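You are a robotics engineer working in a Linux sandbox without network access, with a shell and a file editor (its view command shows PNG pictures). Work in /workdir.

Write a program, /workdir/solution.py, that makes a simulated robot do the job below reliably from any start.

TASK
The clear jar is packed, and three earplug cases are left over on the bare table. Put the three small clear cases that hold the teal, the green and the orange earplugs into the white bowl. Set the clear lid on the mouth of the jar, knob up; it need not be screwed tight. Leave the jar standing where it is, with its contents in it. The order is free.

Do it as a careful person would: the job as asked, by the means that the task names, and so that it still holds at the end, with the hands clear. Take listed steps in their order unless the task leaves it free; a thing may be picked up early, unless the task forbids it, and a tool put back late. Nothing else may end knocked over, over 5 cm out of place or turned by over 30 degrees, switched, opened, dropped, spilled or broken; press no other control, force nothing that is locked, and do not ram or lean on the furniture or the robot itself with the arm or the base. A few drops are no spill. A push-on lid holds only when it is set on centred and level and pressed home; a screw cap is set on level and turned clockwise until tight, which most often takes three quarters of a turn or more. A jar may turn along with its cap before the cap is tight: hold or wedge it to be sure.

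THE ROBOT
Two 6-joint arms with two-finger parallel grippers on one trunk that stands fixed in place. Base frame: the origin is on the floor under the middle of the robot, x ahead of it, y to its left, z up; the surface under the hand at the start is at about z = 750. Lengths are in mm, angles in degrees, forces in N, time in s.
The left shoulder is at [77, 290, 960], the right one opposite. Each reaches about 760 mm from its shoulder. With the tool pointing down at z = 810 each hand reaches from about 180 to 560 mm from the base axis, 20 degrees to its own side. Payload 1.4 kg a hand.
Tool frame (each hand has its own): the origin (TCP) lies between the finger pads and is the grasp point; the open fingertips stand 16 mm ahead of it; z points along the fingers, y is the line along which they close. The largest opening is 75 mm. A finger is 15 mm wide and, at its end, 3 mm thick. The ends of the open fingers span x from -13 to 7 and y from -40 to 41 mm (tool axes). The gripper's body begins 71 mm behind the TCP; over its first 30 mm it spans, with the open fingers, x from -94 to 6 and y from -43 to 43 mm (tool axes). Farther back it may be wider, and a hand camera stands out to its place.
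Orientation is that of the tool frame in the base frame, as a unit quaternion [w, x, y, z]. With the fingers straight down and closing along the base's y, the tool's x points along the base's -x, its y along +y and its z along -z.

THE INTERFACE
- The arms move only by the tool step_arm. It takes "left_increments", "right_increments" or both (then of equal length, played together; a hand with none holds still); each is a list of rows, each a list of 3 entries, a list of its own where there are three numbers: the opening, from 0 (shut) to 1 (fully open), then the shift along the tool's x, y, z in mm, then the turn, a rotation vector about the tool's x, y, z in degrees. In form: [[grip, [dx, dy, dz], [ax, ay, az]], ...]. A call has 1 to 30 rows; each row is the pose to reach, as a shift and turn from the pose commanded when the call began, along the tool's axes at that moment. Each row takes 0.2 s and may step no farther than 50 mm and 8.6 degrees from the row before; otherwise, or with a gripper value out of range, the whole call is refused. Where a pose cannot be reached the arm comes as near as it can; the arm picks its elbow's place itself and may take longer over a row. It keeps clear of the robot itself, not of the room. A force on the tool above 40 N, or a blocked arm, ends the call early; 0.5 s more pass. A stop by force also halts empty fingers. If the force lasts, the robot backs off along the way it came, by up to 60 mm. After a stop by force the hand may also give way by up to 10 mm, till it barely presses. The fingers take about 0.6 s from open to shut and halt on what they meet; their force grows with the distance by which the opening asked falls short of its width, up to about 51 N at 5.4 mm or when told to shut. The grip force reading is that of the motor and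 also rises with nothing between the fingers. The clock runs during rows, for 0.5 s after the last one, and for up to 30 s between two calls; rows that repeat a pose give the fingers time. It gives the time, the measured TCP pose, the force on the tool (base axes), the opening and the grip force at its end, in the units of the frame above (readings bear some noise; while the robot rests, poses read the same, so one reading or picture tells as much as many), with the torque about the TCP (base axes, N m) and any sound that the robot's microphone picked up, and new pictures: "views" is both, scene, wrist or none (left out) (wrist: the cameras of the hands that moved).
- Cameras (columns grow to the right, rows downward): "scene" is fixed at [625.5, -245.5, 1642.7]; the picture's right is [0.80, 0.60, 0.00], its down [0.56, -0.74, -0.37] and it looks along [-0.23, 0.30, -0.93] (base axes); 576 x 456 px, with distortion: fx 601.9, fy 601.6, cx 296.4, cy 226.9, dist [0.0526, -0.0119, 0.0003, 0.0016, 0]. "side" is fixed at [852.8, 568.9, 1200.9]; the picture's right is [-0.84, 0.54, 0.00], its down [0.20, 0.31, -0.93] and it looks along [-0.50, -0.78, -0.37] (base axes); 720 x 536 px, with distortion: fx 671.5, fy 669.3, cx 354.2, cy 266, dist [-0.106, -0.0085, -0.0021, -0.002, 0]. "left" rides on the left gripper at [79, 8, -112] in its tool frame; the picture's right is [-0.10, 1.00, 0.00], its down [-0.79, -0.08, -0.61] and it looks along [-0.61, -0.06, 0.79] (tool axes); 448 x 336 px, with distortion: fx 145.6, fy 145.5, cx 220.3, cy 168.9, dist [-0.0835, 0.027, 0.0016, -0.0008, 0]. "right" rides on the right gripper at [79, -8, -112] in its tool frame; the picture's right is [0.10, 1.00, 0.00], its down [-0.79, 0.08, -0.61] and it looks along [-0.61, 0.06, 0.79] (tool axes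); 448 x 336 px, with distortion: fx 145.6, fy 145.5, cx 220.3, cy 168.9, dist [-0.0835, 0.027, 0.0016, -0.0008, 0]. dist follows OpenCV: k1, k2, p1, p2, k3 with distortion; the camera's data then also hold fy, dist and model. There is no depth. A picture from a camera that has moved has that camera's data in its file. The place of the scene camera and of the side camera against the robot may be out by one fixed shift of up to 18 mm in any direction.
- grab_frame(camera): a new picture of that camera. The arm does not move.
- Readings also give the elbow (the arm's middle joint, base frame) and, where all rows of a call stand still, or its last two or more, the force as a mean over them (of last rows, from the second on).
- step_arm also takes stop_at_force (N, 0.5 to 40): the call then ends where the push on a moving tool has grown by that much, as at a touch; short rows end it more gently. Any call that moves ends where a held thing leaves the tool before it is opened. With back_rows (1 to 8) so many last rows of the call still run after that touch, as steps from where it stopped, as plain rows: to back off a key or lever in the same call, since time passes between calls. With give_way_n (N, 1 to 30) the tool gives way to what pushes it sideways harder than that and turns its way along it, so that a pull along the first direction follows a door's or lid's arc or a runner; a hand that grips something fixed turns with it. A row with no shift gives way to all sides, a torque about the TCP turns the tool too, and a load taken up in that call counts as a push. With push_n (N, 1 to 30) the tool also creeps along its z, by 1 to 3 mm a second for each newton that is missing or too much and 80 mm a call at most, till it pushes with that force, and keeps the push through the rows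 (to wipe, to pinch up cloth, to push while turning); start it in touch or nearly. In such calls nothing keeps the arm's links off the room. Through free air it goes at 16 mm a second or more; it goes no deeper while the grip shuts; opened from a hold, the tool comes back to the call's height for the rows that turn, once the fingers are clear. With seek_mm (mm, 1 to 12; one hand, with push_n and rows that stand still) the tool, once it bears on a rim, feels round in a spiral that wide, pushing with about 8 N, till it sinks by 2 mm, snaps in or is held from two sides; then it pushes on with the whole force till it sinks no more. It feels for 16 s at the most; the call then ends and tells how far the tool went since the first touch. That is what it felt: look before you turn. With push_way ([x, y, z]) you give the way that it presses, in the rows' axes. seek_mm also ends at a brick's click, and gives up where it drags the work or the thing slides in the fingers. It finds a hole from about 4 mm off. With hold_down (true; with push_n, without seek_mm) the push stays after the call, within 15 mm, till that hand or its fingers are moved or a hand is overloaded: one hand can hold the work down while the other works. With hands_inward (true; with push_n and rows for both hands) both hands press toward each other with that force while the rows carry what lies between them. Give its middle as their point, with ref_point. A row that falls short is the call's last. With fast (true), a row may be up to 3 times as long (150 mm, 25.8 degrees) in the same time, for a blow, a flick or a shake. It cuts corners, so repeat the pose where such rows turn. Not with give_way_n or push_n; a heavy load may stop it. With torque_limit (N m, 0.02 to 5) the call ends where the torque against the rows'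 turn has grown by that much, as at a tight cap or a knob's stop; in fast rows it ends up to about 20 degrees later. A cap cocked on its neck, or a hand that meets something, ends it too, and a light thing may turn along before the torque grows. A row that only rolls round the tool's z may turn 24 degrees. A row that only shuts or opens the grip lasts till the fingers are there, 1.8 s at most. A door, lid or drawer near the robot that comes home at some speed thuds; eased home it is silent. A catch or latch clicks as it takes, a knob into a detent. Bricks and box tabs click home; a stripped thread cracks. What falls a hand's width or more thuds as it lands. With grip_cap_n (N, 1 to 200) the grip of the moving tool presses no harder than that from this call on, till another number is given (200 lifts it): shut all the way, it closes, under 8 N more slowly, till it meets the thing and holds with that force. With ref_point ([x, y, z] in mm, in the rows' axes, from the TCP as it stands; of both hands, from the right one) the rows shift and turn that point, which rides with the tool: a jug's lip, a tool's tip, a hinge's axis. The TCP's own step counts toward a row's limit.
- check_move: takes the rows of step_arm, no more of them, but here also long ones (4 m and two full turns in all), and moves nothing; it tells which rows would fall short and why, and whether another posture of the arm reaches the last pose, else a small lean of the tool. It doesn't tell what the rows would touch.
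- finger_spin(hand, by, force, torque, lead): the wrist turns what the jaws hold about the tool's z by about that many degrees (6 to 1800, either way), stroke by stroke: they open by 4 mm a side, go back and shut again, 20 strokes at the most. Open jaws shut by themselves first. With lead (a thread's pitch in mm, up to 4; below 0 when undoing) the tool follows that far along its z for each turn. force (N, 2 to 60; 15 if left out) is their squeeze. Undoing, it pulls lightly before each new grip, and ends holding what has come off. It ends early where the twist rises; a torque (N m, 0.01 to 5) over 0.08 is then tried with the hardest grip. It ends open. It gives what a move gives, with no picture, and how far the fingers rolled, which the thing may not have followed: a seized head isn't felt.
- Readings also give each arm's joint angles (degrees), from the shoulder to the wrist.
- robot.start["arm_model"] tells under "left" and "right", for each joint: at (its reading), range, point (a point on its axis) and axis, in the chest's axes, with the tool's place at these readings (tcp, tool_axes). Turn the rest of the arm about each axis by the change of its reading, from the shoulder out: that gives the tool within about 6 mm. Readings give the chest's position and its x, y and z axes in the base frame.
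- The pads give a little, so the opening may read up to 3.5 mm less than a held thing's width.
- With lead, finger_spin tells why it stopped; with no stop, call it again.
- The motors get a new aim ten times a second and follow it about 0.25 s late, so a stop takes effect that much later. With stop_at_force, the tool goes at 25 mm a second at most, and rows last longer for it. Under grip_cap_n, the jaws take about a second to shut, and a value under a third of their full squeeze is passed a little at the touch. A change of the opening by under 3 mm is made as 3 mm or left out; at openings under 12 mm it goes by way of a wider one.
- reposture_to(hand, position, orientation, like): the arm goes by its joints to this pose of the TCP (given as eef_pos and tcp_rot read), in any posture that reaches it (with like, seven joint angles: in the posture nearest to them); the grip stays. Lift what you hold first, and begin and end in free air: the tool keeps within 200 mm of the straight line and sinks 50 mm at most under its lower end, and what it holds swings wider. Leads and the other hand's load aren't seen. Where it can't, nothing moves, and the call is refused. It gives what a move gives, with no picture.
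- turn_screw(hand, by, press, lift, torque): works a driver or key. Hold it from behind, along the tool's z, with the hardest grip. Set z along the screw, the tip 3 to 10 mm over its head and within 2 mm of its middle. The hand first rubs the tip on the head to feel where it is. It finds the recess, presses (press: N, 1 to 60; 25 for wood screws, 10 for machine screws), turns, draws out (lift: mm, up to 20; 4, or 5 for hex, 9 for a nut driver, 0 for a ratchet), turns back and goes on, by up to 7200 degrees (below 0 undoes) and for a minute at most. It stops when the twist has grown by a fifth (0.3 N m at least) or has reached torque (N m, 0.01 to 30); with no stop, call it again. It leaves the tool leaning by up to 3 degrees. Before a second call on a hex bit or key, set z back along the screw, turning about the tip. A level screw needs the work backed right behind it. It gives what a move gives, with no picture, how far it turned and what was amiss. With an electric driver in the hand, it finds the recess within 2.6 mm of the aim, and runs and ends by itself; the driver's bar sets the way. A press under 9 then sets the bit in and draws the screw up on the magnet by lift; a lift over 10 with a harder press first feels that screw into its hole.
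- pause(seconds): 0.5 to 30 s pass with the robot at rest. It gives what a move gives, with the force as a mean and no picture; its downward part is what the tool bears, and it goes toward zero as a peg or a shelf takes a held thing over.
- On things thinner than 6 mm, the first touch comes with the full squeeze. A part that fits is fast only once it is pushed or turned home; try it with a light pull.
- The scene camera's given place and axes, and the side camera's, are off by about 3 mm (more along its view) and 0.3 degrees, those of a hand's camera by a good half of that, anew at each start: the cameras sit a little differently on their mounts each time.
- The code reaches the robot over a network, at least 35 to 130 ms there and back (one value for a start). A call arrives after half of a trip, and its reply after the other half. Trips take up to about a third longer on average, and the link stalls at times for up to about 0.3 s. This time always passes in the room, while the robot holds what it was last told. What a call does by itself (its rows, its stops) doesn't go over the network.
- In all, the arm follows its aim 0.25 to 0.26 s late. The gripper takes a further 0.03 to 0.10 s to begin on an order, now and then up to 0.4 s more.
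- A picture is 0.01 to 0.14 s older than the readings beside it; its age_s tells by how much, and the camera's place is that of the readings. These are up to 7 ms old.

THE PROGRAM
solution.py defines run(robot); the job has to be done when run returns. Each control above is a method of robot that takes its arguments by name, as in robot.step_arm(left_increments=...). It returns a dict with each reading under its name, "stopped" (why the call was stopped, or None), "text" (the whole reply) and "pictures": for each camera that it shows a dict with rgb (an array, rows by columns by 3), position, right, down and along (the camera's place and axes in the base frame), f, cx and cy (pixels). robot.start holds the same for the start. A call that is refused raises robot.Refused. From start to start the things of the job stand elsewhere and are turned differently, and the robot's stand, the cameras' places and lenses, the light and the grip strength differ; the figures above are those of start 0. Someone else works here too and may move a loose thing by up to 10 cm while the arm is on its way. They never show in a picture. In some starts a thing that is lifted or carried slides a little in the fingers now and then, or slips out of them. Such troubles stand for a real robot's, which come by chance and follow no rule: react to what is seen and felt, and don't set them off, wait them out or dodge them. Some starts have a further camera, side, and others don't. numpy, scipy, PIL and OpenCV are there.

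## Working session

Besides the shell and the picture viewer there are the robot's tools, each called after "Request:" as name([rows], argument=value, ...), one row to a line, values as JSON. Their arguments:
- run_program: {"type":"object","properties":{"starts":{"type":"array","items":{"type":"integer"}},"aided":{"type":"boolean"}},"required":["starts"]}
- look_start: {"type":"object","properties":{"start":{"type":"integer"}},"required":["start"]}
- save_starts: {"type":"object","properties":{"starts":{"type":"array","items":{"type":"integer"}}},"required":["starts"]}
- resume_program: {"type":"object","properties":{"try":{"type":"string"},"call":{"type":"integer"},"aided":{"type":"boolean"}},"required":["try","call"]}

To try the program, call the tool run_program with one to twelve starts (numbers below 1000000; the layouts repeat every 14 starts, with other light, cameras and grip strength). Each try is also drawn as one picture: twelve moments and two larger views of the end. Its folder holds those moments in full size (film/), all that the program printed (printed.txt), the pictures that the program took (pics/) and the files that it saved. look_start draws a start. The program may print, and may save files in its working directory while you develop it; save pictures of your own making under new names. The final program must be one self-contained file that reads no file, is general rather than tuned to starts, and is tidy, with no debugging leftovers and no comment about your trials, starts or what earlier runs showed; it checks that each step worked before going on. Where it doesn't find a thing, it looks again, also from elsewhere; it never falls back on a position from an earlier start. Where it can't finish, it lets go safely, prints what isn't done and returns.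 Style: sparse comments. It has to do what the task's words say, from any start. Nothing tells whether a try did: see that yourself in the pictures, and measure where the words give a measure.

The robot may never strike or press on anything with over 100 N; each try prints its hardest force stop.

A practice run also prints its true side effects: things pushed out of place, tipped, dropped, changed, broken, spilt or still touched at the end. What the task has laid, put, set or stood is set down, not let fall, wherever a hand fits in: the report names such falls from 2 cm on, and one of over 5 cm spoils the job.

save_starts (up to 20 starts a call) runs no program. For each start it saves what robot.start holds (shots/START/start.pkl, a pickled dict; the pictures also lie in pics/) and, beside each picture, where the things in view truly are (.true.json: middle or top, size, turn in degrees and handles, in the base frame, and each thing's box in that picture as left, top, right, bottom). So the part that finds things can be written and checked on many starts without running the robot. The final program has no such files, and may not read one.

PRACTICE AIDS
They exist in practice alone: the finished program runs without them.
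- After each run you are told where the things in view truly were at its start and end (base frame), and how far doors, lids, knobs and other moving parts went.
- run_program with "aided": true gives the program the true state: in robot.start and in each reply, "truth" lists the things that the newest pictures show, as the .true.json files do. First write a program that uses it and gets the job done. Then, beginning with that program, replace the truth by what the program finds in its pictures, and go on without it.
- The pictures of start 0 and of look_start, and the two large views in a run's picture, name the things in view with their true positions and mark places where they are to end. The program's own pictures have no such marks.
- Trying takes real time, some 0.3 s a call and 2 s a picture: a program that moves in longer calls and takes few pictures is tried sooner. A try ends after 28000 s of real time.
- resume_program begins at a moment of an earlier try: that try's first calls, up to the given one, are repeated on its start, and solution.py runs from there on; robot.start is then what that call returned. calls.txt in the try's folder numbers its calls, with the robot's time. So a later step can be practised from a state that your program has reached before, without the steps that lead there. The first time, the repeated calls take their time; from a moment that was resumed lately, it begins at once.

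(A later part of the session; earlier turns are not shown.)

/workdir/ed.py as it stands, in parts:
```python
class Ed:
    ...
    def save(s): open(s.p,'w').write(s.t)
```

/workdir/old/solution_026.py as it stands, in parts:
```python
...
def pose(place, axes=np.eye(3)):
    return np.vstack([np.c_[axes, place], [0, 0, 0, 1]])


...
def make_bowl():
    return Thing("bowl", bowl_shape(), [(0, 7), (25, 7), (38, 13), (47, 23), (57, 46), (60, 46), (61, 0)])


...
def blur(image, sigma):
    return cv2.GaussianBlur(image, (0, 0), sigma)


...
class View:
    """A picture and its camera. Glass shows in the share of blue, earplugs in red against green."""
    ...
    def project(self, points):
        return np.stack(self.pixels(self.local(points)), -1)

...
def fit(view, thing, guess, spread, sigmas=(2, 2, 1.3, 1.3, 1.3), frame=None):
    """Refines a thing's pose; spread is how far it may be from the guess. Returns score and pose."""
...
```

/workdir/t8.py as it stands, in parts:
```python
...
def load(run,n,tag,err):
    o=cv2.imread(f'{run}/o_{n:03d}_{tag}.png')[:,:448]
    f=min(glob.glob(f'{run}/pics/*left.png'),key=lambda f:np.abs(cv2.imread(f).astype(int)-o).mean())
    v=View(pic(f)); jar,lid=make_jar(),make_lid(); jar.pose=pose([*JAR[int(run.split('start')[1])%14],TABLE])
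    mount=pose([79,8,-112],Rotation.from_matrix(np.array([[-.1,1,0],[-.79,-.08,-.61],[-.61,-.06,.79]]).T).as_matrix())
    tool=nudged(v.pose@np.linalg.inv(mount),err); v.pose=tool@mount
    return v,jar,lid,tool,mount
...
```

Request:
run_program(starts=[335,336,4337,15338,26339,137340,248341,359342,470343,581344,692345,803346])

```text
start 335: the program ran to its end; ended at 376 s after 154 calls; force stops 0; side effects: none; picture: runs/027_start335/film.png
truly, at the start (base frame, mm): earplug case middle [376.0, -31.0, 755.0], turned -89.0 degrees; bowl middle [578.0, -225.0, 773.0], turned 60.0 degrees; earplug case middle [386.0, -115.0, 755.0], turned 18.0 degrees; earplug case middle [292.0, -20.0, 755.0], turned -158.0 degrees; jar lid middle [410.0, 70.0, 772.0], turned 180.0 degrees; knobbed jar middle [585.0, 65.0, 800.0], turned 162.0 degrees; case lid middle [386.0, -115.0, 765.0], turned to -0.0 degrees (shut 0.0, open 170.0); earplug middle [380.0, -118.0, 757.0], turned -69.0 degrees; case lid middle [292.0, -20.0, 765.0], turned to -0.0 degrees (shut 0.0, open 170.0); earplug middle [392.0, -112.0, 757.0], turned 111.0 degrees; earplug middle [298.0, -17.0, 757.0], turned 116.0 degrees; earplug middle [286.0, -23.0, 757.0], turned -65.0 degrees; case lid middle [376.0, -31.0, 765.0], turned to -0.0 degrees (shut 0.0, open 170.0); earplug middle [375.0, -24.0, 757.0], turned -176.0 degrees; earplug middle [377.0, -38.0, 757.0], turned 4.0 degrees; earplug middle [578.0, 66.0, 777.0]
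truly, at the end (base frame, mm): earplug case middle [567.0, -228.0, 762.0], turned -75.0 degrees; bowl middle [578.0, -225.0, 773.0], turned 60.0 degrees; earplug case middle [604.0, -218.0, 768.0], turned -77.0 degrees; earplug case middle [590.0, -245.0, 777.0], turned 117.0 degrees; jar lid middle [589.0, 63.0, 863.0], turned -170.0 degrees; knobbed jar middle [589.0, 63.0, 800.0], turned 166.0 degrees; case lid middle [567.0, -228.0, 772.0], turned to -0.0 degrees (shut 0.0, open 170.0); earplug middle [566.0, -236.0, 764.0], turned 16.0 degrees; earplug middle [562.0, -222.0, 764.0], turned -162.0 degrees; earplug middle [587.0, -247.0, 779.0], turned -168.0 degrees; case lid middle [591.0, -254.0, 783.0], turned to -0.0 degrees (shut 0.0, open 170.0); earplug middle [592.0, -252.0, 770.0], turned 14.0 degrees; case lid middle [600.0, -219.0, 778.0], turned to -0.0 degrees (shut 0.0, open 170.0); earplug middle [602.0, -223.0, 769.0], turned 15.0 degrees; earplug middle [599.0, -210.0, 769.0], turned -167.0 degrees; case lid middle [603.0, 442.0, 769.0], turned to -0.0 degrees (shut 0.0, open 170.0)
truly, parts that move: case lid turns from 0 (shut) to 170 (open) degrees: -0 at the start, -0 to -0 on the way, -0 at the end; case lid turns from 0 (shut) to 170 (open) degrees: -0 at the start, -0 to -0 on the way, -0 at the end; case lid turns from 0 (shut) to 170 (open) degrees: -0 at the start, -0 to -0 on the way, -0 at the end; case lid turns from 0 (shut) to 170 (open) degrees: -0 at the start, -0 to -0 on the way, -0 at the end; case lid turns from 0 (shut) to 170 (open) degrees: -0 at the start, -0 to -0 on the way, -0 at the end; case lid turns from 0 (shut) to 170 (open) degrees: -0 at the start, -0 to -0 on the way, -0 at the end; case lid turns from 0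 (shut) to 170 (open) degrees: -0 at the start, -0 to -0 on the way, -0 at the end; case lid turns from 0 (shut) to 170 (open) degrees: -0 at the start, -0 to -0 on the way, -0 at the end
Done: the three cases are in the bowl and the lid is on the jar.

start 336: the program ran to its end; ended at 383 s after 157 calls; force stops 0; side effects: none; picture: runs/027_start336/film.png
truly, at the start (base frame, mm): earplug case middle [456.0, 34.0, 755.0], turned -19.0 degrees; bowl middle [654.0, -113.0, 773.0], turned 10.0 degrees; earplug case middle [459.0, -67.0, 755.0], turned 125.0 degrees; earplug case middle [374.0, 14.0, 755.0], turned -106.0 degrees; jar lid middle [460.0, 120.0, 772.0], turned 180.0 degrees; knobbed jar middle [620.0, 53.0, 800.0], turned -12.0 degrees; case lid middle [374.0, 14.0, 765.0], turned to -0.0 degrees (shut 0.0, open 170.0); earplug middle [375.0, 21.0, 757.0], turned 167.0 degrees; earplug middle [373.0, 7.0, 757.0], turned -13.0 degrees; case lid middle [459.0, -67.0, 765.0], turned to -0.0 degrees (shut 0.0, open 170.0); earplug middle [455.0, -62.0, 757.0], turned -142.0 degrees; earplug middle [464.0, -72.0, 757.0], turned 38.0 degrees; case lid middle [456.0, 34.0, 765.0], turned to -0.0 degrees (shut 0.0, open 170.0); earplug middle [449.0, 35.0, 757.0], turned -106.0 degrees; earplug middle [462.0, 32.0, 757.0], turned 74.0 degrees; earplug middle [613.0, 54.0, 777.0]
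truly, at the end (base frame, mm): earplug case middle [645.0, -118.0, 762.0], turned -75.0 degrees; bowl middle [654.0, -113.0, 773.0], turned 10.0 degrees; earplug case middle [681.0, -105.0, 769.0], turned 106.0 degrees; earplug case middle [640.0, -121.0, 780.0], turned -74.0 degrees; jar lid middle [622.0, 50.0, 863.0], turned -180.0 degrees; knobbed jar middle [622.0, 50.0, 800.0], turned -7.0 degrees
truly, parts that move: case lid turns from 0 (shut) to 170 (open) degrees: -0 at the start, -0 to -0 on the way, -0 at the end; case lid turns from 0 (shut) to 170 (open) degrees: -0 at the start, -0 to -0 on the way, -0 at the end; case lid turns from 0 (shut) to 170 (open) degrees: -0 at the start, -0 to -0 on the way, -0 at the end; case lid turns from 0 (shut) to 170 (open) degrees: -0 at the start, -0 to -0 on the way, -0 at the end; case lid turns from 0 (shut) to 170 (open) degrees: -0 at the start, -0 to -0 on the way, -0 at the end; case lid turns from 0 (shut) to 170 (open) degrees: -0 at the start, -0 to -0 on the way, -0 at the end; case lid turns from 0 (shut) to 170 (open) degrees: -0 at the start, -0 to -0 on the way, -0 at the end; case lid turns from 0 (shut) to 170 (open) degrees: -0 at the start, -0 to -0 on the way, -0 at the end
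Done: the three cases are in the bowl and the lid is on the jar.

start 4337: the program ran to its end; ended at 376 s after 155 calls; force stops 0; side effects: none; picture: runs/027_start4337/film.png
truly, at the start (base frame, mm): earplug case middle [451.0, -26.0, 755.0], turned -133.0 degrees; bowl middle [669.0, -140.0, 773.0], turned -169.0 degrees; earplug case middle [419.0, -114.0, 755.0], turned -142.0 degrees; earplug case middle [294.0, 19.0, 755.0], turned -118.0 degrees; jar lid middle [410.0, 70.0, 772.0], turned 180.0 degrees; knobbed jar middle [578.0, 96.0, 800.0], turned 173.0 degrees; case lid middle [294.0, 19.0, 765.0], turned to -0.0 degrees (shut 0.0, open 170.0); earplug middle [296.0, 25.0, 757.0], turned 155.0 degrees; earplug middle [291.0, 12.0, 757.0], turned -25.0 degrees; case lid middle [419.0, -114.0, 765.0], turned to -0.0 degrees (shut 0.0, open 170.0); earplug middle [414.0, -119.0, 757.0], turned -49.0 degrees; earplug middle [424.0, -109.0, 757.0], turned 131.0 degrees; case lid middle [451.0, -26.0, 765.0], turned to -0.0 degrees (shut 0.0, open 170.0); earplug middle [447.0, -31.0, 757.0], turned -40.0 degrees; earplug middle [455.0, -20.0, 757.0], turned 140.0 degrees; earplug middle [570.0, 95.0, 777.0]
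truly, at the end (base frame, mm): earplug case middle [690.0, -133.0, 768.0], turned -72.0 degrees; bowl middle [667.0, -141.0, 773.0], turned -164.0 degrees; earplug case middle [654.0, -145.0, 768.0], turned -71.0 degrees; earplug case middle [676.0, -115.0, 781.0], turned -73.0 degrees; jar lid middle [585.0, 95.0, 863.0], turned -168.0 degrees; knobbed jar middle [585.0, 95.0, 800.0], turned 174.0 degrees; case lid middle [603.0, 442.0, 769.0], turned to -0.0 degrees (shut 0.0, open 170.0); spare case middle [603.0, 442.0, 759.0], turned -96.0 degrees; case lid middle [604.0, 522.0, 769.0], turned to -0.0 degrees (shut 0.0, open 170.0)
truly, parts that move: case lid turns from 0 (shut) to 170 (open) degrees: -0 at the start, -0 to -0 on the way, -0 at the end; case lid turns from 0 (shut) to 170 (open) degrees: -0 at the start, -0 to -0 on the way, -0 at the end; case lid turns from 0 (shut) to 170 (open) degrees: -0 at the start, -0 to -0 on the way, -0 at the end; case lid turns from 0 (shut) to 170 (open) degrees: -0 at the start, -0 to -0 on the way, -0 at the end; case lid turns from 0 (shut) to 170 (open) degrees: -0 at the start, -0 to -0 on the way, -0 at the end; case lid turns from 0 (shut) to 170 (open) degrees: -0 at the start, -0 to -0 on the way, -0 at the end; case lid turns from 0 (shut) to 170 (open) degrees: -0 at the start, -0 to -0 on the way, -0 at the end; case lid turns from 0 (shut) to 170 (open) degrees: -0 at the start, -0 to -0 on the way, -0 at the end
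Done: the three cases are in the bowl and the lid is on the jar.

start 15338: the program ran to its end; ended at 380 s after 158 calls; force stops 0; side effects: none; picture: runs/027_start15338/film.png
truly, at the start (base frame, mm): earplug case middle [447.0, 79.0, 755.0], turned 120.0 degrees; bowl middle [553.0, -31.0, 773.0], turned -178.0 degrees; earplug case middle [435.0, -33.0, 755.0], turned -115.0 degrees; earplug case middle [318.0, 46.0, 755.0], turned 163.0 degrees; jar lid middle [410.0, 170.0, 772.0], turned 180.0 degrees; knobbed jar middle [579.0, 150.0, 800.0], turned 95.0 degrees; case lid middle [318.0, 46.0, 765.0], turned to -0.0 degrees (shut 0.0, open 170.0); earplug middle [311.0, 47.0, 757.0], turned -104.0 degrees; earplug middle [325.0, 45.0, 757.0], turned 76.0 degrees; case lid middle [447.0, 79.0, 765.0], turned to -0.0 degrees (shut 0.0, open 170.0); earplug middle [443.0, 84.0, 757.0], turned -147.0 degrees; earplug middle [452.0, 73.0, 757.0], turned 33.0 degrees; case lid middle [435.0, -33.0, 765.0], turned to -0.0 degrees (shut 0.0, open 170.0); earplug middle [433.0, -40.0, 757.0], turned -22.0 degrees; earplug middle [437.0, -27.0, 757.0], turned 158.0 degrees; case lid middle [579.0, 150.0, 785.0], turned to -0.0 degrees (shut 0.0, open 170.0)
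truly, at the end (base frame, mm): earplug case middle [539.0, -41.0, 765.0], turned 120.0 degrees; bowl middle [553.0, -31.0, 773.0], turned -177.0 degrees; earplug case middle [576.0, -21.0, 768.0], turned -64.0 degrees; earplug case middle [570.0, -27.0, 784.0], turned 118.0 degrees; jar lid middle [580.0, 149.0, 863.0], turned -176.0 degrees; knobbed jar middle [580.0, 149.0, 800.0], turned 94.0 degrees
truly, parts that move: case lid turns from 0 (shut) to 170 (open) degrees: -0 at the start, -0 to -0 on the way, -0 at the end; case lid turns from 0 (shut) to 170 (open) degrees: -0 at the start, -0 to -0 on the way, -0 at the end; case lid turns from 0 (shut) to 170 (open) degrees: -0 at the start, -0 to -0 on the way, -0 at the end; case lid turns from 0 (shut) to 170 (open) degrees: -0 at the start, -0 to -0 on the way, -0 at the end; case lid turns from 0 (shut) to 170 (open) degrees: -0 at the start, -0 to -0 on the way, -0 at the end; case lid turns from 0 (shut) to 170 (open) degrees: -0 at the start, -0 to -0 on the way, -0 at the end; case lid turns from 0 (shut) to 170 (open) degrees: -0 at the start, -0 to -0 on the way, -0 at the end; case lid turns from 0 (shut) to 170 (open) degrees: -0 at the start, -0 to -0 on the way, -0 at the end
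Done: the three cases are in the bowl and the lid is on the jar.

start 26339: the program ran to its end; ended at 361 s after 150 calls; force stops 0; side effects: none; picture: runs/027_start26339/film.png
truly, at the start (base frame, mm): earplug case middle [360.0, -28.0, 755.0], turned 21.0 degrees; bowl middle [510.0, -187.0, 773.0], turned -110.0 degrees; earplug case middle [318.0, -110.0, 755.0], turned -134.0 degrees; earplug case middle [250.0, -30.0, 755.0], turned 104.0 degrees; jar lid middle [360.0, 70.0, 772.0], turned 180.0 degrees; knobbed jar middle [529.0, 30.0, 800.0], turned 60.0 degrees; case lid middle [318.0, -110.0, 765.0], turned to -0.0 degrees (shut 0.0, open 170.0); earplug middle [314.0, -115.0, 757.0], turned -41.0 degrees; earplug middle [322.0, -105.0, 757.0], turned 139.0 degrees; case lid middle [250.0, -30.0, 765.0], turned to -0.0 degrees (shut 0.0, open 170.0); earplug middle [248.0, -24.0, 757.0], turned -163.0 degrees; earplug middle [252.0, -36.0, 757.0], turned 17.0 degrees; case lid middle [360.0, -28.0, 765.0], turned to -0.0 degrees (shut 0.0, open 170.0); earplug middle [354.0, -32.0, 757.0], turned -66.0 degrees; earplug middle [366.0, -25.0, 757.0], turned 114.0 degrees; case lid middle [529.0, 30.0, 785.0], turned to -0.0 degrees (shut 0.0, open 170.0)
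truly, at the end (base frame, mm): earplug case middle [497.0, -191.0, 764.0], turned -74.0 degrees; bowl middle [510.0, -187.0, 773.0], turned -110.0 degrees; earplug case middle [535.0, -181.0, 768.0], turned -74.0 degrees; earplug case middle [497.0, -194.0, 782.0], turned 102.0 degrees; jar lid middle [533.0, 28.0, 863.0], turned -173.0 degrees; knobbed jar middle [533.0, 28.0, 800.0], turned 63.0 degrees; case lid middle [498.0, -194.0, 792.0], turned to -0.0 degrees (shut 0.0, open 170.0); earplug middle [498.0, -198.0, 784.0], turned 15.0 degrees; earplug middle [494.0, -185.0, 784.0], turned -169.0 degrees; case lid middle [498.0, -191.0, 774.0], turned to -0.0 degrees (shut 0.0, open 170.0); earplug middle [499.0, -197.0, 766.0], turned 19.0 degrees; earplug middle [495.0, -184.0, 766.0], turned -162.0 degrees; case lid middle [531.0, -182.0, 777.0], turned to -0.0 degrees (shut 0.0, open 170.0); earplug middle [533.0, -186.0, 769.0], turned 17.0 degrees; earplug middle [529.0, -174.0, 769.0], turned -164.0 degrees; sorting tray middle [580.0, 480.0, 761.0], turned -88.0 degrees
truly, parts that move: case lid turns from 0 (shut) to 170 (open) degrees: -0 at the start, -0 to -0 on the way, -0 at the end; case lid turns from 0 (shut) to 170 (open) degrees: -0 at the start, -0 to -0 on the way, -0 at the end; case lid turns from 0 (shut) to 170 (open) degrees: -0 at the start, -0 to -0 on the way, -0 at the end; case lid turns from 0 (shut) to 170 (open) degrees: -0 at the start, -0 to -0 on the way, -0 at the end; case lid turns from 0 (shut) to 170 (open) degrees: 0 at the start, 0 to 0 on the way, 0 at the end; case lid turns from 0 (shut) to 170 (open) degrees: 0 at the start, 0 to 0 on the way, 0 at the end; case lid turns from 0 (shut) to 170 (open) degrees: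 -0 at the start, -0 to -0 on the way, -0 at the end; case lid turns from 0 (shut) to 170 (open) degrees: -0 at the start, -0 to -0 on the way, -0 at the end
Done: the three cases are in the bowl and the lid is on the jar.

start 137340: the program ran to its end; ended at 399 s after 163 calls; force stops 0; side effects: none; picture: runs/027_start137340/film.png
truly, at the start (base frame, mm): earplug case middle [456.0, 34.0, 755.0], turned -19.0 degrees; bowl middle [654.0, -113.0, 773.0], turned 10.0 degrees; earplug case middle [459.0, -67.0, 755.0], turned 125.0 degrees; earplug case middle [374.0, 14.0, 755.0], turned -106.0 degrees; jar lid middle [460.0, 120.0, 772.0], turned 180.0 degrees; knobbed jar middle [620.0, 53.0, 800.0], turned -12.0 degrees; case lid middle [374.0, 14.0, 765.0], turned to -0.0 degrees (shut 0.0, open 170.0); earplug middle [373.0, 7.0, 757.0], turned -13.0 degrees; case lid middle [459.0, -67.0, 765.0], turned to -0.0 degrees (shut 0.0, open 170.0); earplug middle [455.0, -62.0, 757.0], turned -142.0 degrees; earplug middle [375.0, 21.0, 757.0], turned 167.0 degrees; earplug middle [464.0, -72.0, 757.0], turned 38.0 degrees; case lid middle [456.0, 34.0, 765.0], turned to -0.0 degrees (shut 0.0, open 170.0); earplug middle [449.0, 35.0, 757.0], turned -106.0 degrees; earplug middle [462.0, 32.0, 757.0], turned 74.0 degrees; earplug middle [613.0, 54.0, 777.0]
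truly, at the end (base frame, mm): earplug case middle [647.0, -120.0, 764.0], turned -74.0 degrees; bowl middle [658.0, -116.0, 773.0], turned 11.0 degrees; earplug case middle [684.0, -104.0, 769.0], turned 111.0 degrees; earplug case middle [683.0, -133.0, 785.0], turned -73.0 degrees; jar lid middle [626.0, 50.0, 863.0], turned -178.0 degrees; knobbed jar middle [626.0, 50.0, 800.0], turned -5.0 degrees
truly, parts that move: case lid turns from 0 (shut) to 170 (open) degrees: -0 at the start, -0 to -0 on the way, -0 at the end; case lid turns from 0 (shut) to 170 (open) degrees: -0 at the start, -0 to -0 on the way, -0 at the end; case lid turns from 0 (shut) to 170 (open) degrees: -0 at the start, -0 to -0 on the way, -0 at the end; case lid turns from 0 (shut) to 170 (open) degrees: -0 at the start, -0 to -0 on the way, -0 at the end; case lid turns from 0 (shut) to 170 (open) degrees: -0 at the start, -0 to -0 on the way, -0 at the end; case lid turns from 0 (shut) to 170 (open) degrees: -0 at the start, -0 to -0 on the way, -0 at the end; case lid turns from 0 (shut) to 170 (open) degrees: -0 at the start, -0 to -0 on the way, -0 at the end; case lid turns from 0 (shut) to 170 (open) degrees: -0 at the start, -0 to -0 on the way, -0 at the end
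Done: the three cases are in the bowl and the lid is on the jar.

start 248341: the program ran to its end; ended at 366 s after 159 calls; force stops 0; side effects: none; picture: runs/027_start248341/film.png
truly, at the start (base frame, mm): earplug case middle [349.0, 77.0, 755.0], turned -3.0 degrees; bowl middle [532.0, -106.0, 773.0], turned 118.0 degrees; earplug case middle [323.0, -14.0, 755.0], turned -165.0 degrees; earplug case middle [263.0, 45.0, 755.0], turned 3.0 degrees; jar lid middle [360.0, 170.0, 772.0], turned 180.0 degrees; knobbed jar middle [527.0, 145.0, 800.0], turned -87.0 degrees; case lid middle [323.0, -14.0, 765.0], turned to -0.0 degrees (shut 0.0, open 170.0); earplug middle [317.0, -17.0, 757.0], turned -72.0 degrees; case lid middle [349.0, 77.0, 765.0], turned to -0.0 degrees (shut 0.0, open 170.0); earplug middle [329.0, -11.0, 757.0], turned 108.0 degrees; earplug middle [342.0, 76.0, 757.0], turned -91.0 degrees; case lid middle [263.0, 45.0, 765.0], turned to -0.0 degrees (shut 0.0, open 170.0); earplug middle [356.0, 77.0, 757.0], turned 90.0 degrees; earplug middle [270.0, 46.0, 757.0], turned 96.0 degrees; earplug middle [256.0, 44.0, 757.0], turned -84.0 degrees; case lid middle [527.0, 145.0, 785.0], turned to -0.0 degrees (shut 0.0, open 170.0)
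truly, at the end (base frame, mm): earplug case middle [522.0, -110.0, 762.0], turned -70.0 degrees; bowl middle [532.0, -106.0, 773.0], turned 118.0 degrees; earplug case middle [557.0, -97.0, 768.0], turned 111.0 degrees; earplug case middle [511.0, -104.0, 780.0], turned -71.0 degrees; jar lid middle [534.0, 145.0, 863.0], turned -175.0 degrees; knobbed jar middle [534.0, 145.0, 800.0], turned -79.0 degrees; case lid middle [511.0, -104.0, 790.0], turned to -0.0 degrees (shut 0.0, open 170.0); earplug middle [514.0, -111.0, 782.0], turned 21.0 degrees; earplug middle [508.0, -98.0, 782.0], turned -159.0 degrees; case lid middle [521.0, -110.0, 772.0], turned to -0.0 degrees (shut 0.0, open 170.0); earplug middle [524.0, -117.0, 764.0], turned 22.0 degrees; earplug middle [518.0, -104.0, 764.0], turned -158.0 degrees; case lid middle [553.0, 542.0, 769.0], turned to -0.0 degrees (shut 0.0, open 170.0); earplug middle [532.0, 152.0, 777.0]; spare case middle [553.0, 542.0, 759.0], turned -96.0 degrees; case lid middle [535.0, 145.0, 785.0], turned to -0.0 degrees (shut 0.0, open 170.0)
truly, parts that move: case lid turns from 0 (shut) to 170 (open) degrees: -0 at the start, -0 to -0 on the way, -0 at the end; case lid turns from 0 (shut) to 170 (open) degrees: -0 at the start, -0 to -0 on the way, -0 at the end; case lid turns from 0 (shut) to 170 (open) degrees: -0 at the start, -0 to -0 on the way, -0 at the end; case lid turns from 0 (shut) to 170 (open) degrees: -0 at the start, -0 to -0 on the way, -0 at the end; case lid turns from 0 (shut) to 170 (open) degrees: -0 at the start, -0 to -0 on the way, -0 at the end; case lid turns from 0 (shut) to 170 (open) degrees: -0 at the start, -0 to -0 on the way, -0 at the end; case lid turns from 0 (shut) to 170 (open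) degrees: -0 at the start, -0 to -0 on the way, -0 at the end; case lid turns from 0 (shut) to 170 (open) degrees: -0 at the start, -0 to -0 on the way, -0 at the end
Done: the three cases are in the bowl and the lid is on the jar.

start 359342: the program ran to its end; ended at 365 s after 154 calls; force stops 0; side effects: none; picture: runs/027_start359342/film.png
truly, at the start (base frame, mm): earplug case middle [403.0, -27.0, 755.0], turned -34.0 degrees; bowl middle [615.0, -267.0, 773.0], turned -14.0 degrees; earplug case middle [406.0, -158.0, 755.0], turned 98.0 degrees; earplug case middle [308.0, -67.0, 755.0], turned 17.0 degrees; jar lid middle [410.0, 70.0, 772.0], turned 180.0 degrees; knobbed jar middle [566.0, 63.0, 800.0], turned -35.0 degrees; case lid middle [406.0, -158.0, 765.0], turned to -0.0 degrees (shut 0.0, open 170.0); earplug middle [408.0, -165.0, 757.0], turned 11.0 degrees; earplug middle [404.0, -152.0, 757.0], turned -169.0 degrees; case lid middle [308.0, -67.0, 765.0], turned to -0.0 degrees (shut 0.0, open 170.0); earplug middle [302.0, -70.0, 757.0], turned -70.0 degrees; earplug middle [314.0, -64.0, 757.0], turned 110.0 degrees; case lid middle [403.0, -27.0, 765.0], turned to -0.0 degrees (shut 0.0, open 170.0); earplug middle [409.0, -30.0, 757.0], turned 59.0 degrees; earplug middle [397.0, -24.0, 757.0], turned -121.0 degrees; case lid middle [603.0, 442.0, 769.0], turned to -0.0 degrees (shut 0.0, open 170.0)
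truly, at the end (base frame, mm): earplug case middle [601.0, -273.0, 765.0], turned -90.0 degrees; bowl middle [616.0, -270.0, 773.0], turned -14.0 degrees; earplug case middle [642.0, -271.0, 768.0], turned 90.0 degrees; earplug case middle [634.0, -271.0, 784.0], turned -87.0 degrees; jar lid middle [577.0, 57.0, 863.0], turned -172.0 degrees; knobbed jar middle [577.0, 57.0, 800.0], turned -28.0 degrees; case lid middle [603.0, 442.0, 769.0], turned to -0.0 degrees (shut 0.0, open 170.0); case lid middle [602.0, -272.0, 775.0], turned to -0.0 degrees (shut 0.0, open 170.0); spare case middle [603.0, 442.0, 759.0], turned -96.0 degrees; earplug middle [601.0, -278.0, 768.0], turned 3.0 degrees; earplug middle [601.0, -265.0, 767.0], turned -174.0 degrees; case lid middle [604.0, 522.0, 769.0], turned to -0.0 degrees (shut 0.0, open 170.0); case lid middle [630.0, -271.0, 794.0], turned to -0.0 degrees (shut 0.0, open 170.0); spare case middle [604.0, 522.0, 759.0], turned -83.0 degrees; earplug middle [635.0, -278.0, 786.0], turned 6.0 degrees; earplug middle [632.0, -264.0, 785.0], turned -174.0 degrees
truly, parts that move: case lid turns from 0 (shut) to 170 (open) degrees: -0 at the start, -0 to -0 on the way, -0 at the end; case lid turns from 0 (shut) to 170 (open) degrees: -0 at the start, -0 to -0 on the way, -0 at the end; case lid turns from 0 (shut) to 170 (open) degrees: -0 at the start, -0 to -0 on the way, -0 at the end; case lid turns from 0 (shut) to 170 (open) degrees: -0 at the start, -0 to -0 on the way, -0 at the end; case lid turns from 0 (shut) to 170 (open) degrees: -0 at the start, -0 to -0 on the way, -0 at the end; case lid turns from 0 (shut) to 170 (open) degrees: -0 at the start, -0 to -0 on the way, -0 at the end; case lid turns from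 0 (shut) to 170 (open) degrees: -0 at the start, -0 to -0 on the way, -0 at the end; case lid turns from 0 (shut) to 170 (open) degrees: -0 at the start, -0 to -0 on the way, -0 at the end
Done: the three cases are in the bowl and the lid is on the jar.

start 470343: the program ran to its end; ended at 380 s after 157 calls; force stops 0; side effects: none; picture: runs/027_start470343/film.png
truly, at the start (base frame, mm): earplug case middle [376.0, -31.0, 755.0], turned -89.0 degrees; bowl middle [578.0, -225.0, 773.0], turned 60.0 degrees; earplug case middle [386.0, -115.0, 755.0], turned 18.0 degrees; earplug case middle [292.0, -20.0, 755.0], turned -158.0 degrees; jar lid middle [410.0, 70.0, 772.0], turned 180.0 degrees; knobbed jar middle [585.0, 65.0, 800.0], turned 162.0 degrees; case lid middle [292.0, -20.0, 765.0], turned to -0.0 degrees (shut 0.0, open 170.0); earplug middle [298.0, -17.0, 757.0], turned 116.0 degrees; earplug middle [286.0, -23.0, 757.0], turned -65.0 degrees; case lid middle [386.0, -115.0, 765.0], turned to -0.0 degrees (shut 0.0, open 170.0); earplug middle [380.0, -118.0, 757.0], turned -69.0 degrees; earplug middle [392.0, -112.0, 757.0], turned 111.0 degrees; case lid middle [376.0, -31.0, 765.0], turned to -0.0 degrees (shut 0.0, open 170.0); earplug middle [375.0, -24.0, 757.0], turned -176.0 degrees; earplug middle [377.0, -38.0, 757.0], turned 4.0 degrees; earplug middle [578.0, 66.0, 777.0]
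truly, at the end (base frame, mm): earplug case middle [566.0, -230.0, 764.0], turned -81.0 degrees; bowl middle [578.0, -225.0, 773.0], turned 60.0 degrees; earplug case middle [603.0, -221.0, 768.0], turned 99.0 degrees; earplug case middle [583.0, -202.0, 778.0], turned 82.0 degrees; jar lid middle [590.0, 63.0, 863.0], turned -170.0 degrees; knobbed jar middle [590.0, 63.0, 800.0], turned 169.0 degrees; case lid middle [566.0, -229.0, 775.0], turned to -0.0 degrees (shut 0.0, open 170.0); earplug middle [566.0, -234.0, 767.0], turned 16.0 degrees; earplug middle [562.0, -220.0, 765.0], turned -172.0 degrees; earplug middle [579.0, -201.0, 779.0], turned 9.0 degrees; case lid middle [581.0, -194.0, 783.0], turned to -0.0 degrees (shut 0.0, open 170.0); earplug middle [581.0, -195.0, 770.0], turned -169.0 degrees; case lid middle [599.0, -222.0, 777.0], turned to -0.0 degrees (shut 0.0, open 170.0); earplug middle [603.0, -231.0, 769.0], turned 8.0 degrees; earplug middle [599.0, -220.0, 769.0], turned -175.0 degrees; case lid middle [603.0, 442.0, 769.0], turned to -0.0 degrees (shut 0.0, open 170.0)
truly, parts that move: case lid turns from 0 (shut) to 170 (open) degrees: -0 at the start, -0 to -0 on the way, -0 at the end; case lid turns from 0 (shut) to 170 (open) degrees: -0 at the start, -0 to -0 on the way, -0 at the end; case lid turns from 0 (shut) to 170 (open) degrees: -0 at the start, -0 to -0 on the way, -0 at the end; case lid turns from 0 (shut) to 170 (open) degrees: -0 at the start, -0 to -0 on the way, -0 at the end; case lid turns from 0 (shut) to 170 (open) degrees: -0 at the start, -0 to -0 on the way, -0 at the end; case lid turns from 0 (shut) to 170 (open) degrees: -0 at the start, -0 to -0 on the way, -0 at the end; case lid turns from 0 (shut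) to 170 (open) degrees: -0 at the start, -0 to -0 on the way, -0 at the end; case lid turns from 0 (shut) to 170 (open) degrees: -0 at the start, -0 to -0 on the way, -0 at the end
Done: the three cases are in the bowl and the lid is on the jar.

start 581344: the program ran to its end; ended at 955 s after 255 calls; force stops 0; side effects: none; picture: runs/027_start581344/film.png
truly, at the start (base frame, mm): earplug case middle [447.0, 79.0, 755.0], turned 120.0 degrees; bowl middle [553.0, -31.0, 773.0], turned -178.0 degrees; earplug case middle [435.0, -33.0, 755.0], turned -115.0 degrees; earplug case middle [318.0, 46.0, 755.0], turned 163.0 degrees; jar lid middle [410.0, 170.0, 772.0], turned 180.0 degrees; knobbed jar middle [579.0, 150.0, 800.0], turned 95.0 degrees; case lid middle [318.0, 46.0, 765.0], turned to -0.0 degrees (shut 0.0, open 170.0); earplug middle [311.0, 47.0, 757.0], turned -104.0 degrees; earplug middle [325.0, 45.0, 757.0], turned 76.0 degrees; case lid middle [435.0, -33.0, 765.0], turned to -0.0 degrees (shut 0.0, open 170.0); earplug middle [433.0, -40.0, 757.0], turned -22.0 degrees; case lid middle [447.0, 79.0, 765.0], turned to -0.0 degrees (shut 0.0, open 170.0); earplug middle [437.0, -27.0, 757.0], turned 158.0 degrees; earplug middle [443.0, 84.0, 757.0], turned -147.0 degrees; earplug middle [452.0, 73.0, 757.0], turned 33.0 degrees; case lid middle [579.0, 150.0, 785.0], turned to -0.0 degrees (shut 0.0, open 170.0)
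truly, at the end (base frame, mm): earplug case middle [567.0, -22.0, 774.0], turned 131.0 degrees; bowl middle [554.0, -34.0, 773.0], turned -171.0 degrees; earplug case middle [549.0, -39.0, 762.0], turned -53.0 degrees; earplug case middle [521.0, -44.0, 790.0], turned 107.0 degrees; jar lid middle [583.0, 148.0, 863.0], turned -175.0 degrees; knobbed jar middle [583.0, 148.0, 800.0], turned 91.0 degrees; case lid middle [512.0, -46.0, 785.0], turned to -0.0 degrees (shut 0.0, open 170.0); earplug middle [520.0, -51.0, 784.0], turned -157.0 degrees; earplug middle [517.0, -39.0, 785.0], turned 27.0 degrees
truly, parts that move: case lid turns from 0 (shut) to 170 (open) degrees: -0 at the start, -0 to -0 on the way, -0 at the end; case lid turns from 0 (shut) to 170 (open) degrees: -0 at the start, -0 to -0 on the way, -0 at the end; case lid turns from 0 (shut) to 170 (open) degrees: -0 at the start, -0 to -0 on the way, -0 at the end; case lid turns from 0 (shut) to 170 (open) degrees: -0 at the start, -0 to -0 on the way, -0 at the end; case lid turns from 0 (shut) to 170 (open) degrees: -0 at the start, -0 to -0 on the way, -0 at the end; case lid turns from 0 (shut) to 170 (open) degrees: -0 at the start, -0 to -0 on the way, -0 at the end; case lid turns from 0 (shut) to 170 (open) degrees: -0 at the start, -0 to -0 on the way, -0 at the end; case lid turns from 0 (shut) to 170 (open) degrees: -0 at the start, -0 to -0 on the way, -0 at the end
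Not done: the teal or green case was not found on the table, nor set into the bowl.

start 692345: the program ran to its end; ended at 378 s after 157 calls; force stops 0; side effects: none; picture: runs/027_start692345/film.png
truly, at the start (base frame, mm): earplug case middle [446.0, 13.0, 755.0], turned -128.0 degrees; bowl middle [554.0, -122.0, 773.0], turned -27.0 degrees; earplug case middle [389.0, -81.0, 755.0], turned 13.0 degrees; earplug case middle [313.0, -22.0, 755.0], turned 153.0 degrees; jar lid middle [410.0, 120.0, 772.0], turned 180.0 degrees; knobbed jar middle [542.0, 69.0, 800.0], turned 6.0 degrees; case lid middle [389.0, -81.0, 765.0], turned to -0.0 degrees (shut 0.0, open 170.0); case lid middle [313.0, -22.0, 765.0], turned to -0.0 degrees (shut 0.0, open 170.0); earplug middle [382.0, -84.0, 757.0], turned -74.0 degrees; earplug middle [319.0, -24.0, 757.0], turned 66.0 degrees; earplug middle [395.0, -79.0, 757.0], turned 106.0 degrees; earplug middle [307.0, -20.0, 757.0], turned -114.0 degrees; case lid middle [446.0, 13.0, 765.0], turned to -0.0 degrees (shut 0.0, open 170.0); earplug middle [442.0, 7.0, 757.0], turned -34.0 degrees; earplug middle [449.0, 19.0, 757.0], turned 145.0 degrees; earplug middle [535.0, 67.0, 777.0]
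truly, at the end (base frame, mm): earplug case middle [541.0, -131.0, 771.0], turned -74.0 degrees; bowl middle [557.0, -126.0, 773.0], turned -29.0 degrees; earplug case middle [576.0, -120.0, 766.0], turned -72.0 degrees; earplug case middle [578.0, -142.0, 781.0], turned 112.0 degrees; jar lid middle [545.0, 67.0, 863.0], turned -179.0 degrees; knobbed jar middle [545.0, 67.0, 800.0], turned 9.0 degrees; case lid middle [538.0, -132.0, 781.0], turned to -0.0 degrees (shut 0.0, open 170.0); earplug middle [541.0, -138.0, 773.0], turned 21.0 degrees; earplug middle [536.0, -126.0, 772.0], turned -160.0 degrees; case lid middle [578.0, -148.0, 789.0], turned to -0.0 degrees (shut 0.0, open 170.0); earplug middle [575.0, -143.0, 782.0], turned -168.0 degrees; earplug middle [579.0, -151.0, 777.0], turned 14.0 degrees; case lid middle [574.0, -120.0, 776.0], turned to -0.0 degrees (shut 0.0, open 170.0); earplug middle [578.0, -126.0, 768.0], turned 18.0 degrees; earplug middle [572.0, -113.0, 768.0], turned -161.0 degrees
truly, parts that move: case lid turns from 0 (shut) to 170 (open) degrees: -0 at the start, -0 to -0 on the way, -0 at the end; case lid turns from 0 (shut) to 170 (open) degrees: -0 at the start, -0 to -0 on the way, -0 at the end; case lid turns from 0 (shut) to 170 (open) degrees: -0 at the start, -0 to -0 on the way, -0 at the end; case lid turns from 0 (shut) to 170 (open) degrees: -0 at the start, -0 to -0 on the way, -0 at the end; case lid turns from 0 (shut) to 170 (open) degrees: -0 at the start, -0 to -0 on the way, -0 at the end; case lid turns from 0 (shut) to 170 (open) degrees: -0 at the start, -0 to -0 on the way, -0 at the end; case lid turns from 0 (shut) to 170 (open) degrees: -0 at the start, -0 to -0 on the way, -0 at the end; case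 lid turns from 0 (shut) to 170 (open) degrees: -0 at the start, -0 to -0 on the way, -0 at the end
Done: the three cases are in the bowl and the lid is on the jar.

start 803346: the program ran to its end; ended at 382 s after 160 calls; force stops 0; side effects: none; picture: runs/027_start803346/film.png
truly, at the start (base frame, mm): earplug case middle [450.0, 27.0, 755.0], turned 138.0 degrees; bowl middle [570.0, -201.0, 773.0], turned -112.0 degrees; earplug case middle [410.0, -60.0, 755.0], turned -85.0 degrees; earplug case middle [324.0, 5.0, 755.0], turned 90.0 degrees; jar lid middle [410.0, 120.0, 772.0], turned 180.0 degrees; knobbed jar middle [575.0, 81.0, 800.0], turned -102.0 degrees; case lid middle [324.0, 5.0, 765.0], turned to -0.0 degrees (shut 0.0, open 170.0); case lid middle [410.0, -60.0, 765.0], turned to -0.0 degrees (shut 0.0, open 170.0); earplug middle [323.0, 12.0, 757.0], turned -177.0 degrees; earplug middle [411.0, -67.0, 757.0], turned 8.0 degrees; earplug middle [325.0, -2.0, 757.0], turned 3.0 degrees; earplug middle [409.0, -53.0, 757.0], turned -172.0 degrees; case lid middle [450.0, 27.0, 765.0], turned to -0.0 degrees (shut 0.0, open 170.0); earplug middle [445.0, 31.0, 757.0], turned -129.0 degrees; earplug middle [456.0, 23.0, 757.0], turned 51.0 degrees; case lid middle [575.0, 81.0, 785.0], turned to -0.0 degrees (shut 0.0, open 170.0)
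truly, at the end (base frame, mm): earplug case middle [549.0, -204.0, 767.0], turned 102.0 degrees; bowl middle [570.0, -201.0, 773.0], turned -112.0 degrees; earplug case middle [591.0, -200.0, 767.0], turned -80.0 degrees; earplug case middle [581.0, -223.0, 778.0], turned 116.0 degrees; jar lid middle [577.0, 83.0, 863.0], turned -176.0 degrees; knobbed jar middle [577.0, 83.0, 800.0], turned -106.0 degrees; case lid middle [552.0, -204.0, 776.0], turned to -0.0 degrees (shut 0.0, open 170.0); earplug middle [554.0, -210.0, 768.0], turned 13.0 degrees; earplug middle [551.0, -197.0, 768.0], turned -165.0 degrees; case lid middle [581.0, -232.0, 783.0], turned to -0.0 degrees (shut 0.0, open 170.0); earplug middle [579.0, -225.0, 779.0], turned -174.0 degrees; earplug middle [582.0, -230.0, 770.0], turned 8.0 degrees; case lid middle [588.0, -200.0, 777.0], turned to -0.0 degrees (shut 0.0, open 170.0); earplug middle [591.0, -204.0, 769.0], turned 13.0 degrees; earplug middle [587.0, -191.0, 768.0], turned -169.0 degrees
truly, parts that move: case lid turns from 0 (shut) to 170 (open) degrees: -0 at the start, -0 to -0 on the way, -0 at the end; case lid turns from 0 (shut) to 170 (open) degrees: -0 at the start, -0 to -0 on the way, -0 at the end; case lid turns from 0 (shut) to 170 (open) degrees: -0 at the start, -0 to -0 on the way, -0 at the end; case lid turns from 0 (shut) to 170 (open) degrees: -0 at the start, -0 to -0 on the way, -0 at the end; case lid turns from 0 (shut) to 170 (open) degrees: -0 at the start, -0 to -0 on the way, -0 at the end; case lid turns from 0 (shut) to 170 (open) degrees: -0 at the start, -0 to -0 on the way, -0 at the end; case lid turns from 0 (shut) to 170 (open) degrees: -0 at the start, -0 to -0 on the way, -0 at the end;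 case lid turns from 0 (shut) to 170 (open) degrees: -0 at the start, -0 to -0 on the way, -0 at the end
Done: the three cases are in the bowl and the lid is on the jar.
```

```bash
cd /workdir && d=runs/027_start581344; cat $d/printed.txt; ls $d/pics | grep png | head -80 | tr '\n' ' '; echo; grep -vE "check_move" $d/calls.txt | cut -c1-130 | sed -n 1,75p; cat runs/027*/printed.txt | sort | uniq -c
```

```text
Not done: the teal or green case was not found on the table, nor set into the bowl.
000_left.png 000_right.png 000_scene.png 000_side.png 006_scene.png 014_right.png 019_right.png 021_right.png 027_right.png 032_right.png 035_right.png 039_right.png 042_right.png 054_scene.png 061_right.png 066_right.png 068_right.png 073_right.png 077_right.png 079_right.png 083_right.png 086_right.png 096_scene.png 100_right.png 101_right.png 107_right.png 108_right.png 115_left.png 116_left.png 122_left.png 123_left.png 127_side.png 132_right.png 133_right.png 141_right.png 142_right.png 149_right.png 150_right.png 156_right.png 157_right.png 166_right.png 170_right.png 172_right.png 177_right.png 180_right.png 182_right.png 186_right.png 189_right.png 200_scene.png 203_right.png 204_right.png 210_right.png 211_right.png 217_left.png 218_left.png 224_left.png 225_left.png 229_side.png 233_left.png 234_left.png 241_right.png 242_right.png 250_left.png 254_left.png 257_left.png 262_left.png 266_left.png 268_left.png 271_left.png 273_left.png 275_left.png 278_left.png 280_left.png 282_left.png 284_left.png 286_left.png 288_left.png 293_left.png 298_scene.png 
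2 4.8 s step_arm
4 9.4 s step_arm
5 9.5 s grab_frame
9 28.2 s step_arm
10 29.5 s step_arm
11 29.6 s grab_frame
14 34.4 s step_arm
15 34.5 s grab_frame
16 37.9 s step_arm
17 38.1 s grab_frame
18 41.6 s step_arm
19 44.0 s step_arm
20 47.3 s step_arm
21 47.4 s grab_frame
23 51.0 s step_arm
24 56.1 s step_arm
25 56.2 s grab_frame
26 61.5 s step_arm
27 61.6 s grab_frame
28 65.2 s step_arm
29 69.4 s step_arm
30 69.5 s grab_frame
31 75.7 s step_arm
32 75.8 s grab_frame
33 81.0 s step_arm
34 83.5 s step_arm
35 85.1 s step_arm
36 88.7 s step_arm
37 92.3 s step_arm
39 99.1 s step_arm
40 101.2 s step_arm
41 101.3 s grab_frame
45 109.3 s step_arm
46 111.5 s step_arm
47 111.6 s grab_frame
50 116.1 s step_arm
51 116.2 s grab_frame
52 119.7 s step_arm
53 119.8 s grab_frame
54 123.2 s step_arm
55 125.5 s step_arm
56 128.7 s step_arm
57 128.8 s grab_frame
59 133.1 s step_arm
60 133.2 s grab_frame
61 138.2 s step_arm
62 138.3 s grab_frame
63 141.8 s step_arm
64 145.7 s step_arm
65 145.8 s grab_frame
66 152.2 s step_arm
67 152.3 s grab_frame
68 156.4 s step_arm
69 158.8 s step_arm
70 160.8 s step_arm
71 164.5 s step_arm
73 171.3 s step_arm
74 173.9 s step_arm
75 174.0 s grab_frame
77 189.2 s step_arm
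78 189.4 s grab_frame
79 190.7 s grab_frame
81 225.7 s step_arm
83 231.5 s step_arm
84 231.6 s grab_frame
85 232.7 s grab_frame
87 264.3 s step_arm
89 270.1 s step_arm
90 270.2 s grab_frame
91 271.5 s grab_frame
93 307.3 s step_arm
95 313.9 s step_arm
96 314.0 s grab_frame
97 315.1 s grab_frame
99 350.6 s step_arm
     11 Done: the three cases are in the bowl and the lid is on the jar.
      1 Not done: the teal or green case was not found on the table, nor set into the bowl.
```

View /workdir/runs/027_start581344/film.png

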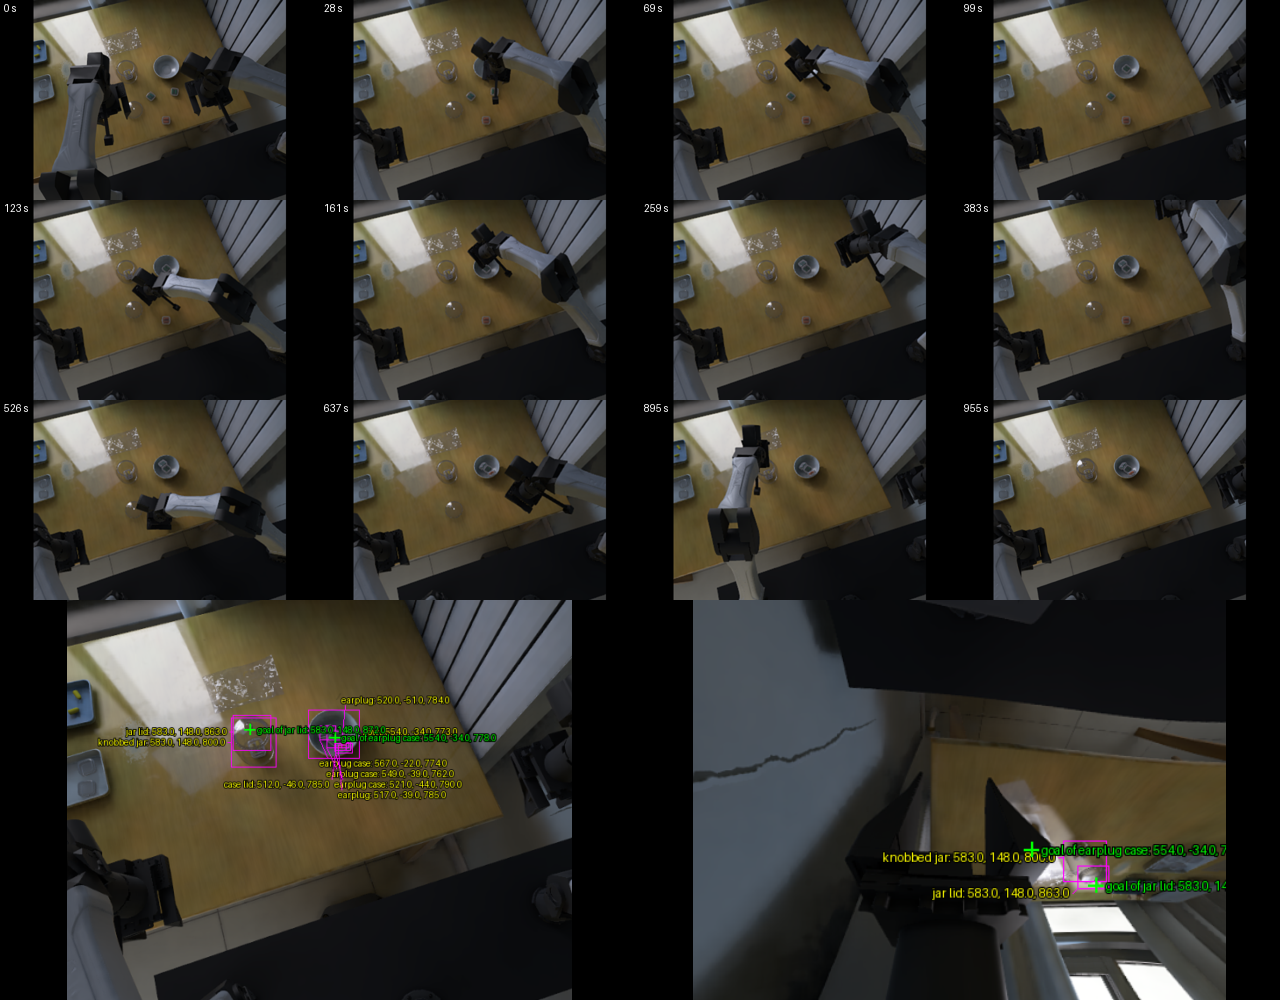

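```bash
cd /workdir && cat > /tmp/bw.py <<'EOF'
import sys, json, numpy as np, cv2
sys.path.insert(0,'/workdir')
from PIL import Image
import importlib.util
sp=importlib.util.spec_from_file_location('s','/workdir/old/solution_026.py'); S=importlib.util.module_from_spec(sp); sp.loader.exec_module(S)
d='/workdir/runs/027_start581344/pics/'
tiles=[];prev=0;bowl=S.make_bowl()
for n in ['006','054','096','200','298']:
    j=json.load(open(d+n+'_scene.json')); j=j.get('camera',j); j['rgb']=np.array(Image.open(d+n+'_scene.png').convert('RGB'))
    v=S.View(j)
    sc,fr=S.fit(v,bowl,S.pose([553,-31,750]),S.FLAT,(4,3,2,2,1.3,1.3))
    px=v.project(fr[:3,3]+S.IN_BOWL)[:,::-1].round().astype(int)
    t=S.blur(v.tints[1],1)[tuple(px.T)]; t-=np.median(t)
    print(n,round(sc,2),fr[:3,3].round(1),'filled',(abs(t)>0.04).sum(),'changed',[(abs(t-prev)>k).sum() for k in (.02,.03,.04)],'range',t.min().round(3),t.max().round(3)); prev=t
    c=v.project(fr[:3,3]+[0,0,30]).round().astype(int)
    a=j['rgb'][c[1]-38:c[1]+38,c[0]-38:c[0]+38]
    b=np.clip((v.tints[1][c[1]-38:c[1]+38,c[0]-38:c[0]+38])*1200+128,0,255).astype(np.uint8)
    tiles.append(np.vstack([cv2.resize(np.clip(a*1.4,0,255).astype(np.uint8),None,fx=3,fy=3,interpolation=cv2.INTER_CUBIC),cv2.resize(np.dstack([b]*3),None,fx=3,fy=3,interpolation=cv2.INTER_NEAREST)]))
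Image.fromarray(np.hstack(tiles)).save('/workdir/v/bw581344.png')
EOF
python /tmp/bw.py
```

```text
006 0.99 [561.1 -26.7 750. ] filled 1 changed [np.int64(15), np.int64(6), np.int64(1)] range -0.016 0.047
054 0.99 [561.3 -26.7 750. ] filled 44 changed [np.int64(68), np.int64(49), np.int64(42)] range -0.083 0.048
096 0.99 [561.3 -26.7 750. ] filled 20 changed [np.int64(87), np.int64(35), np.int64(5)] range -0.054 0.052
200 0.99 [562.6 -29.  750. ] filled 72 changed [np.int64(216), np.int64(139), np.int64(90)] range -0.049 0.196
298 0.99 [562.6 -29.  750. ] filled 82 changed [np.int64(2), np.int64(0), np.int64(0)] range -0.062 0.185
```

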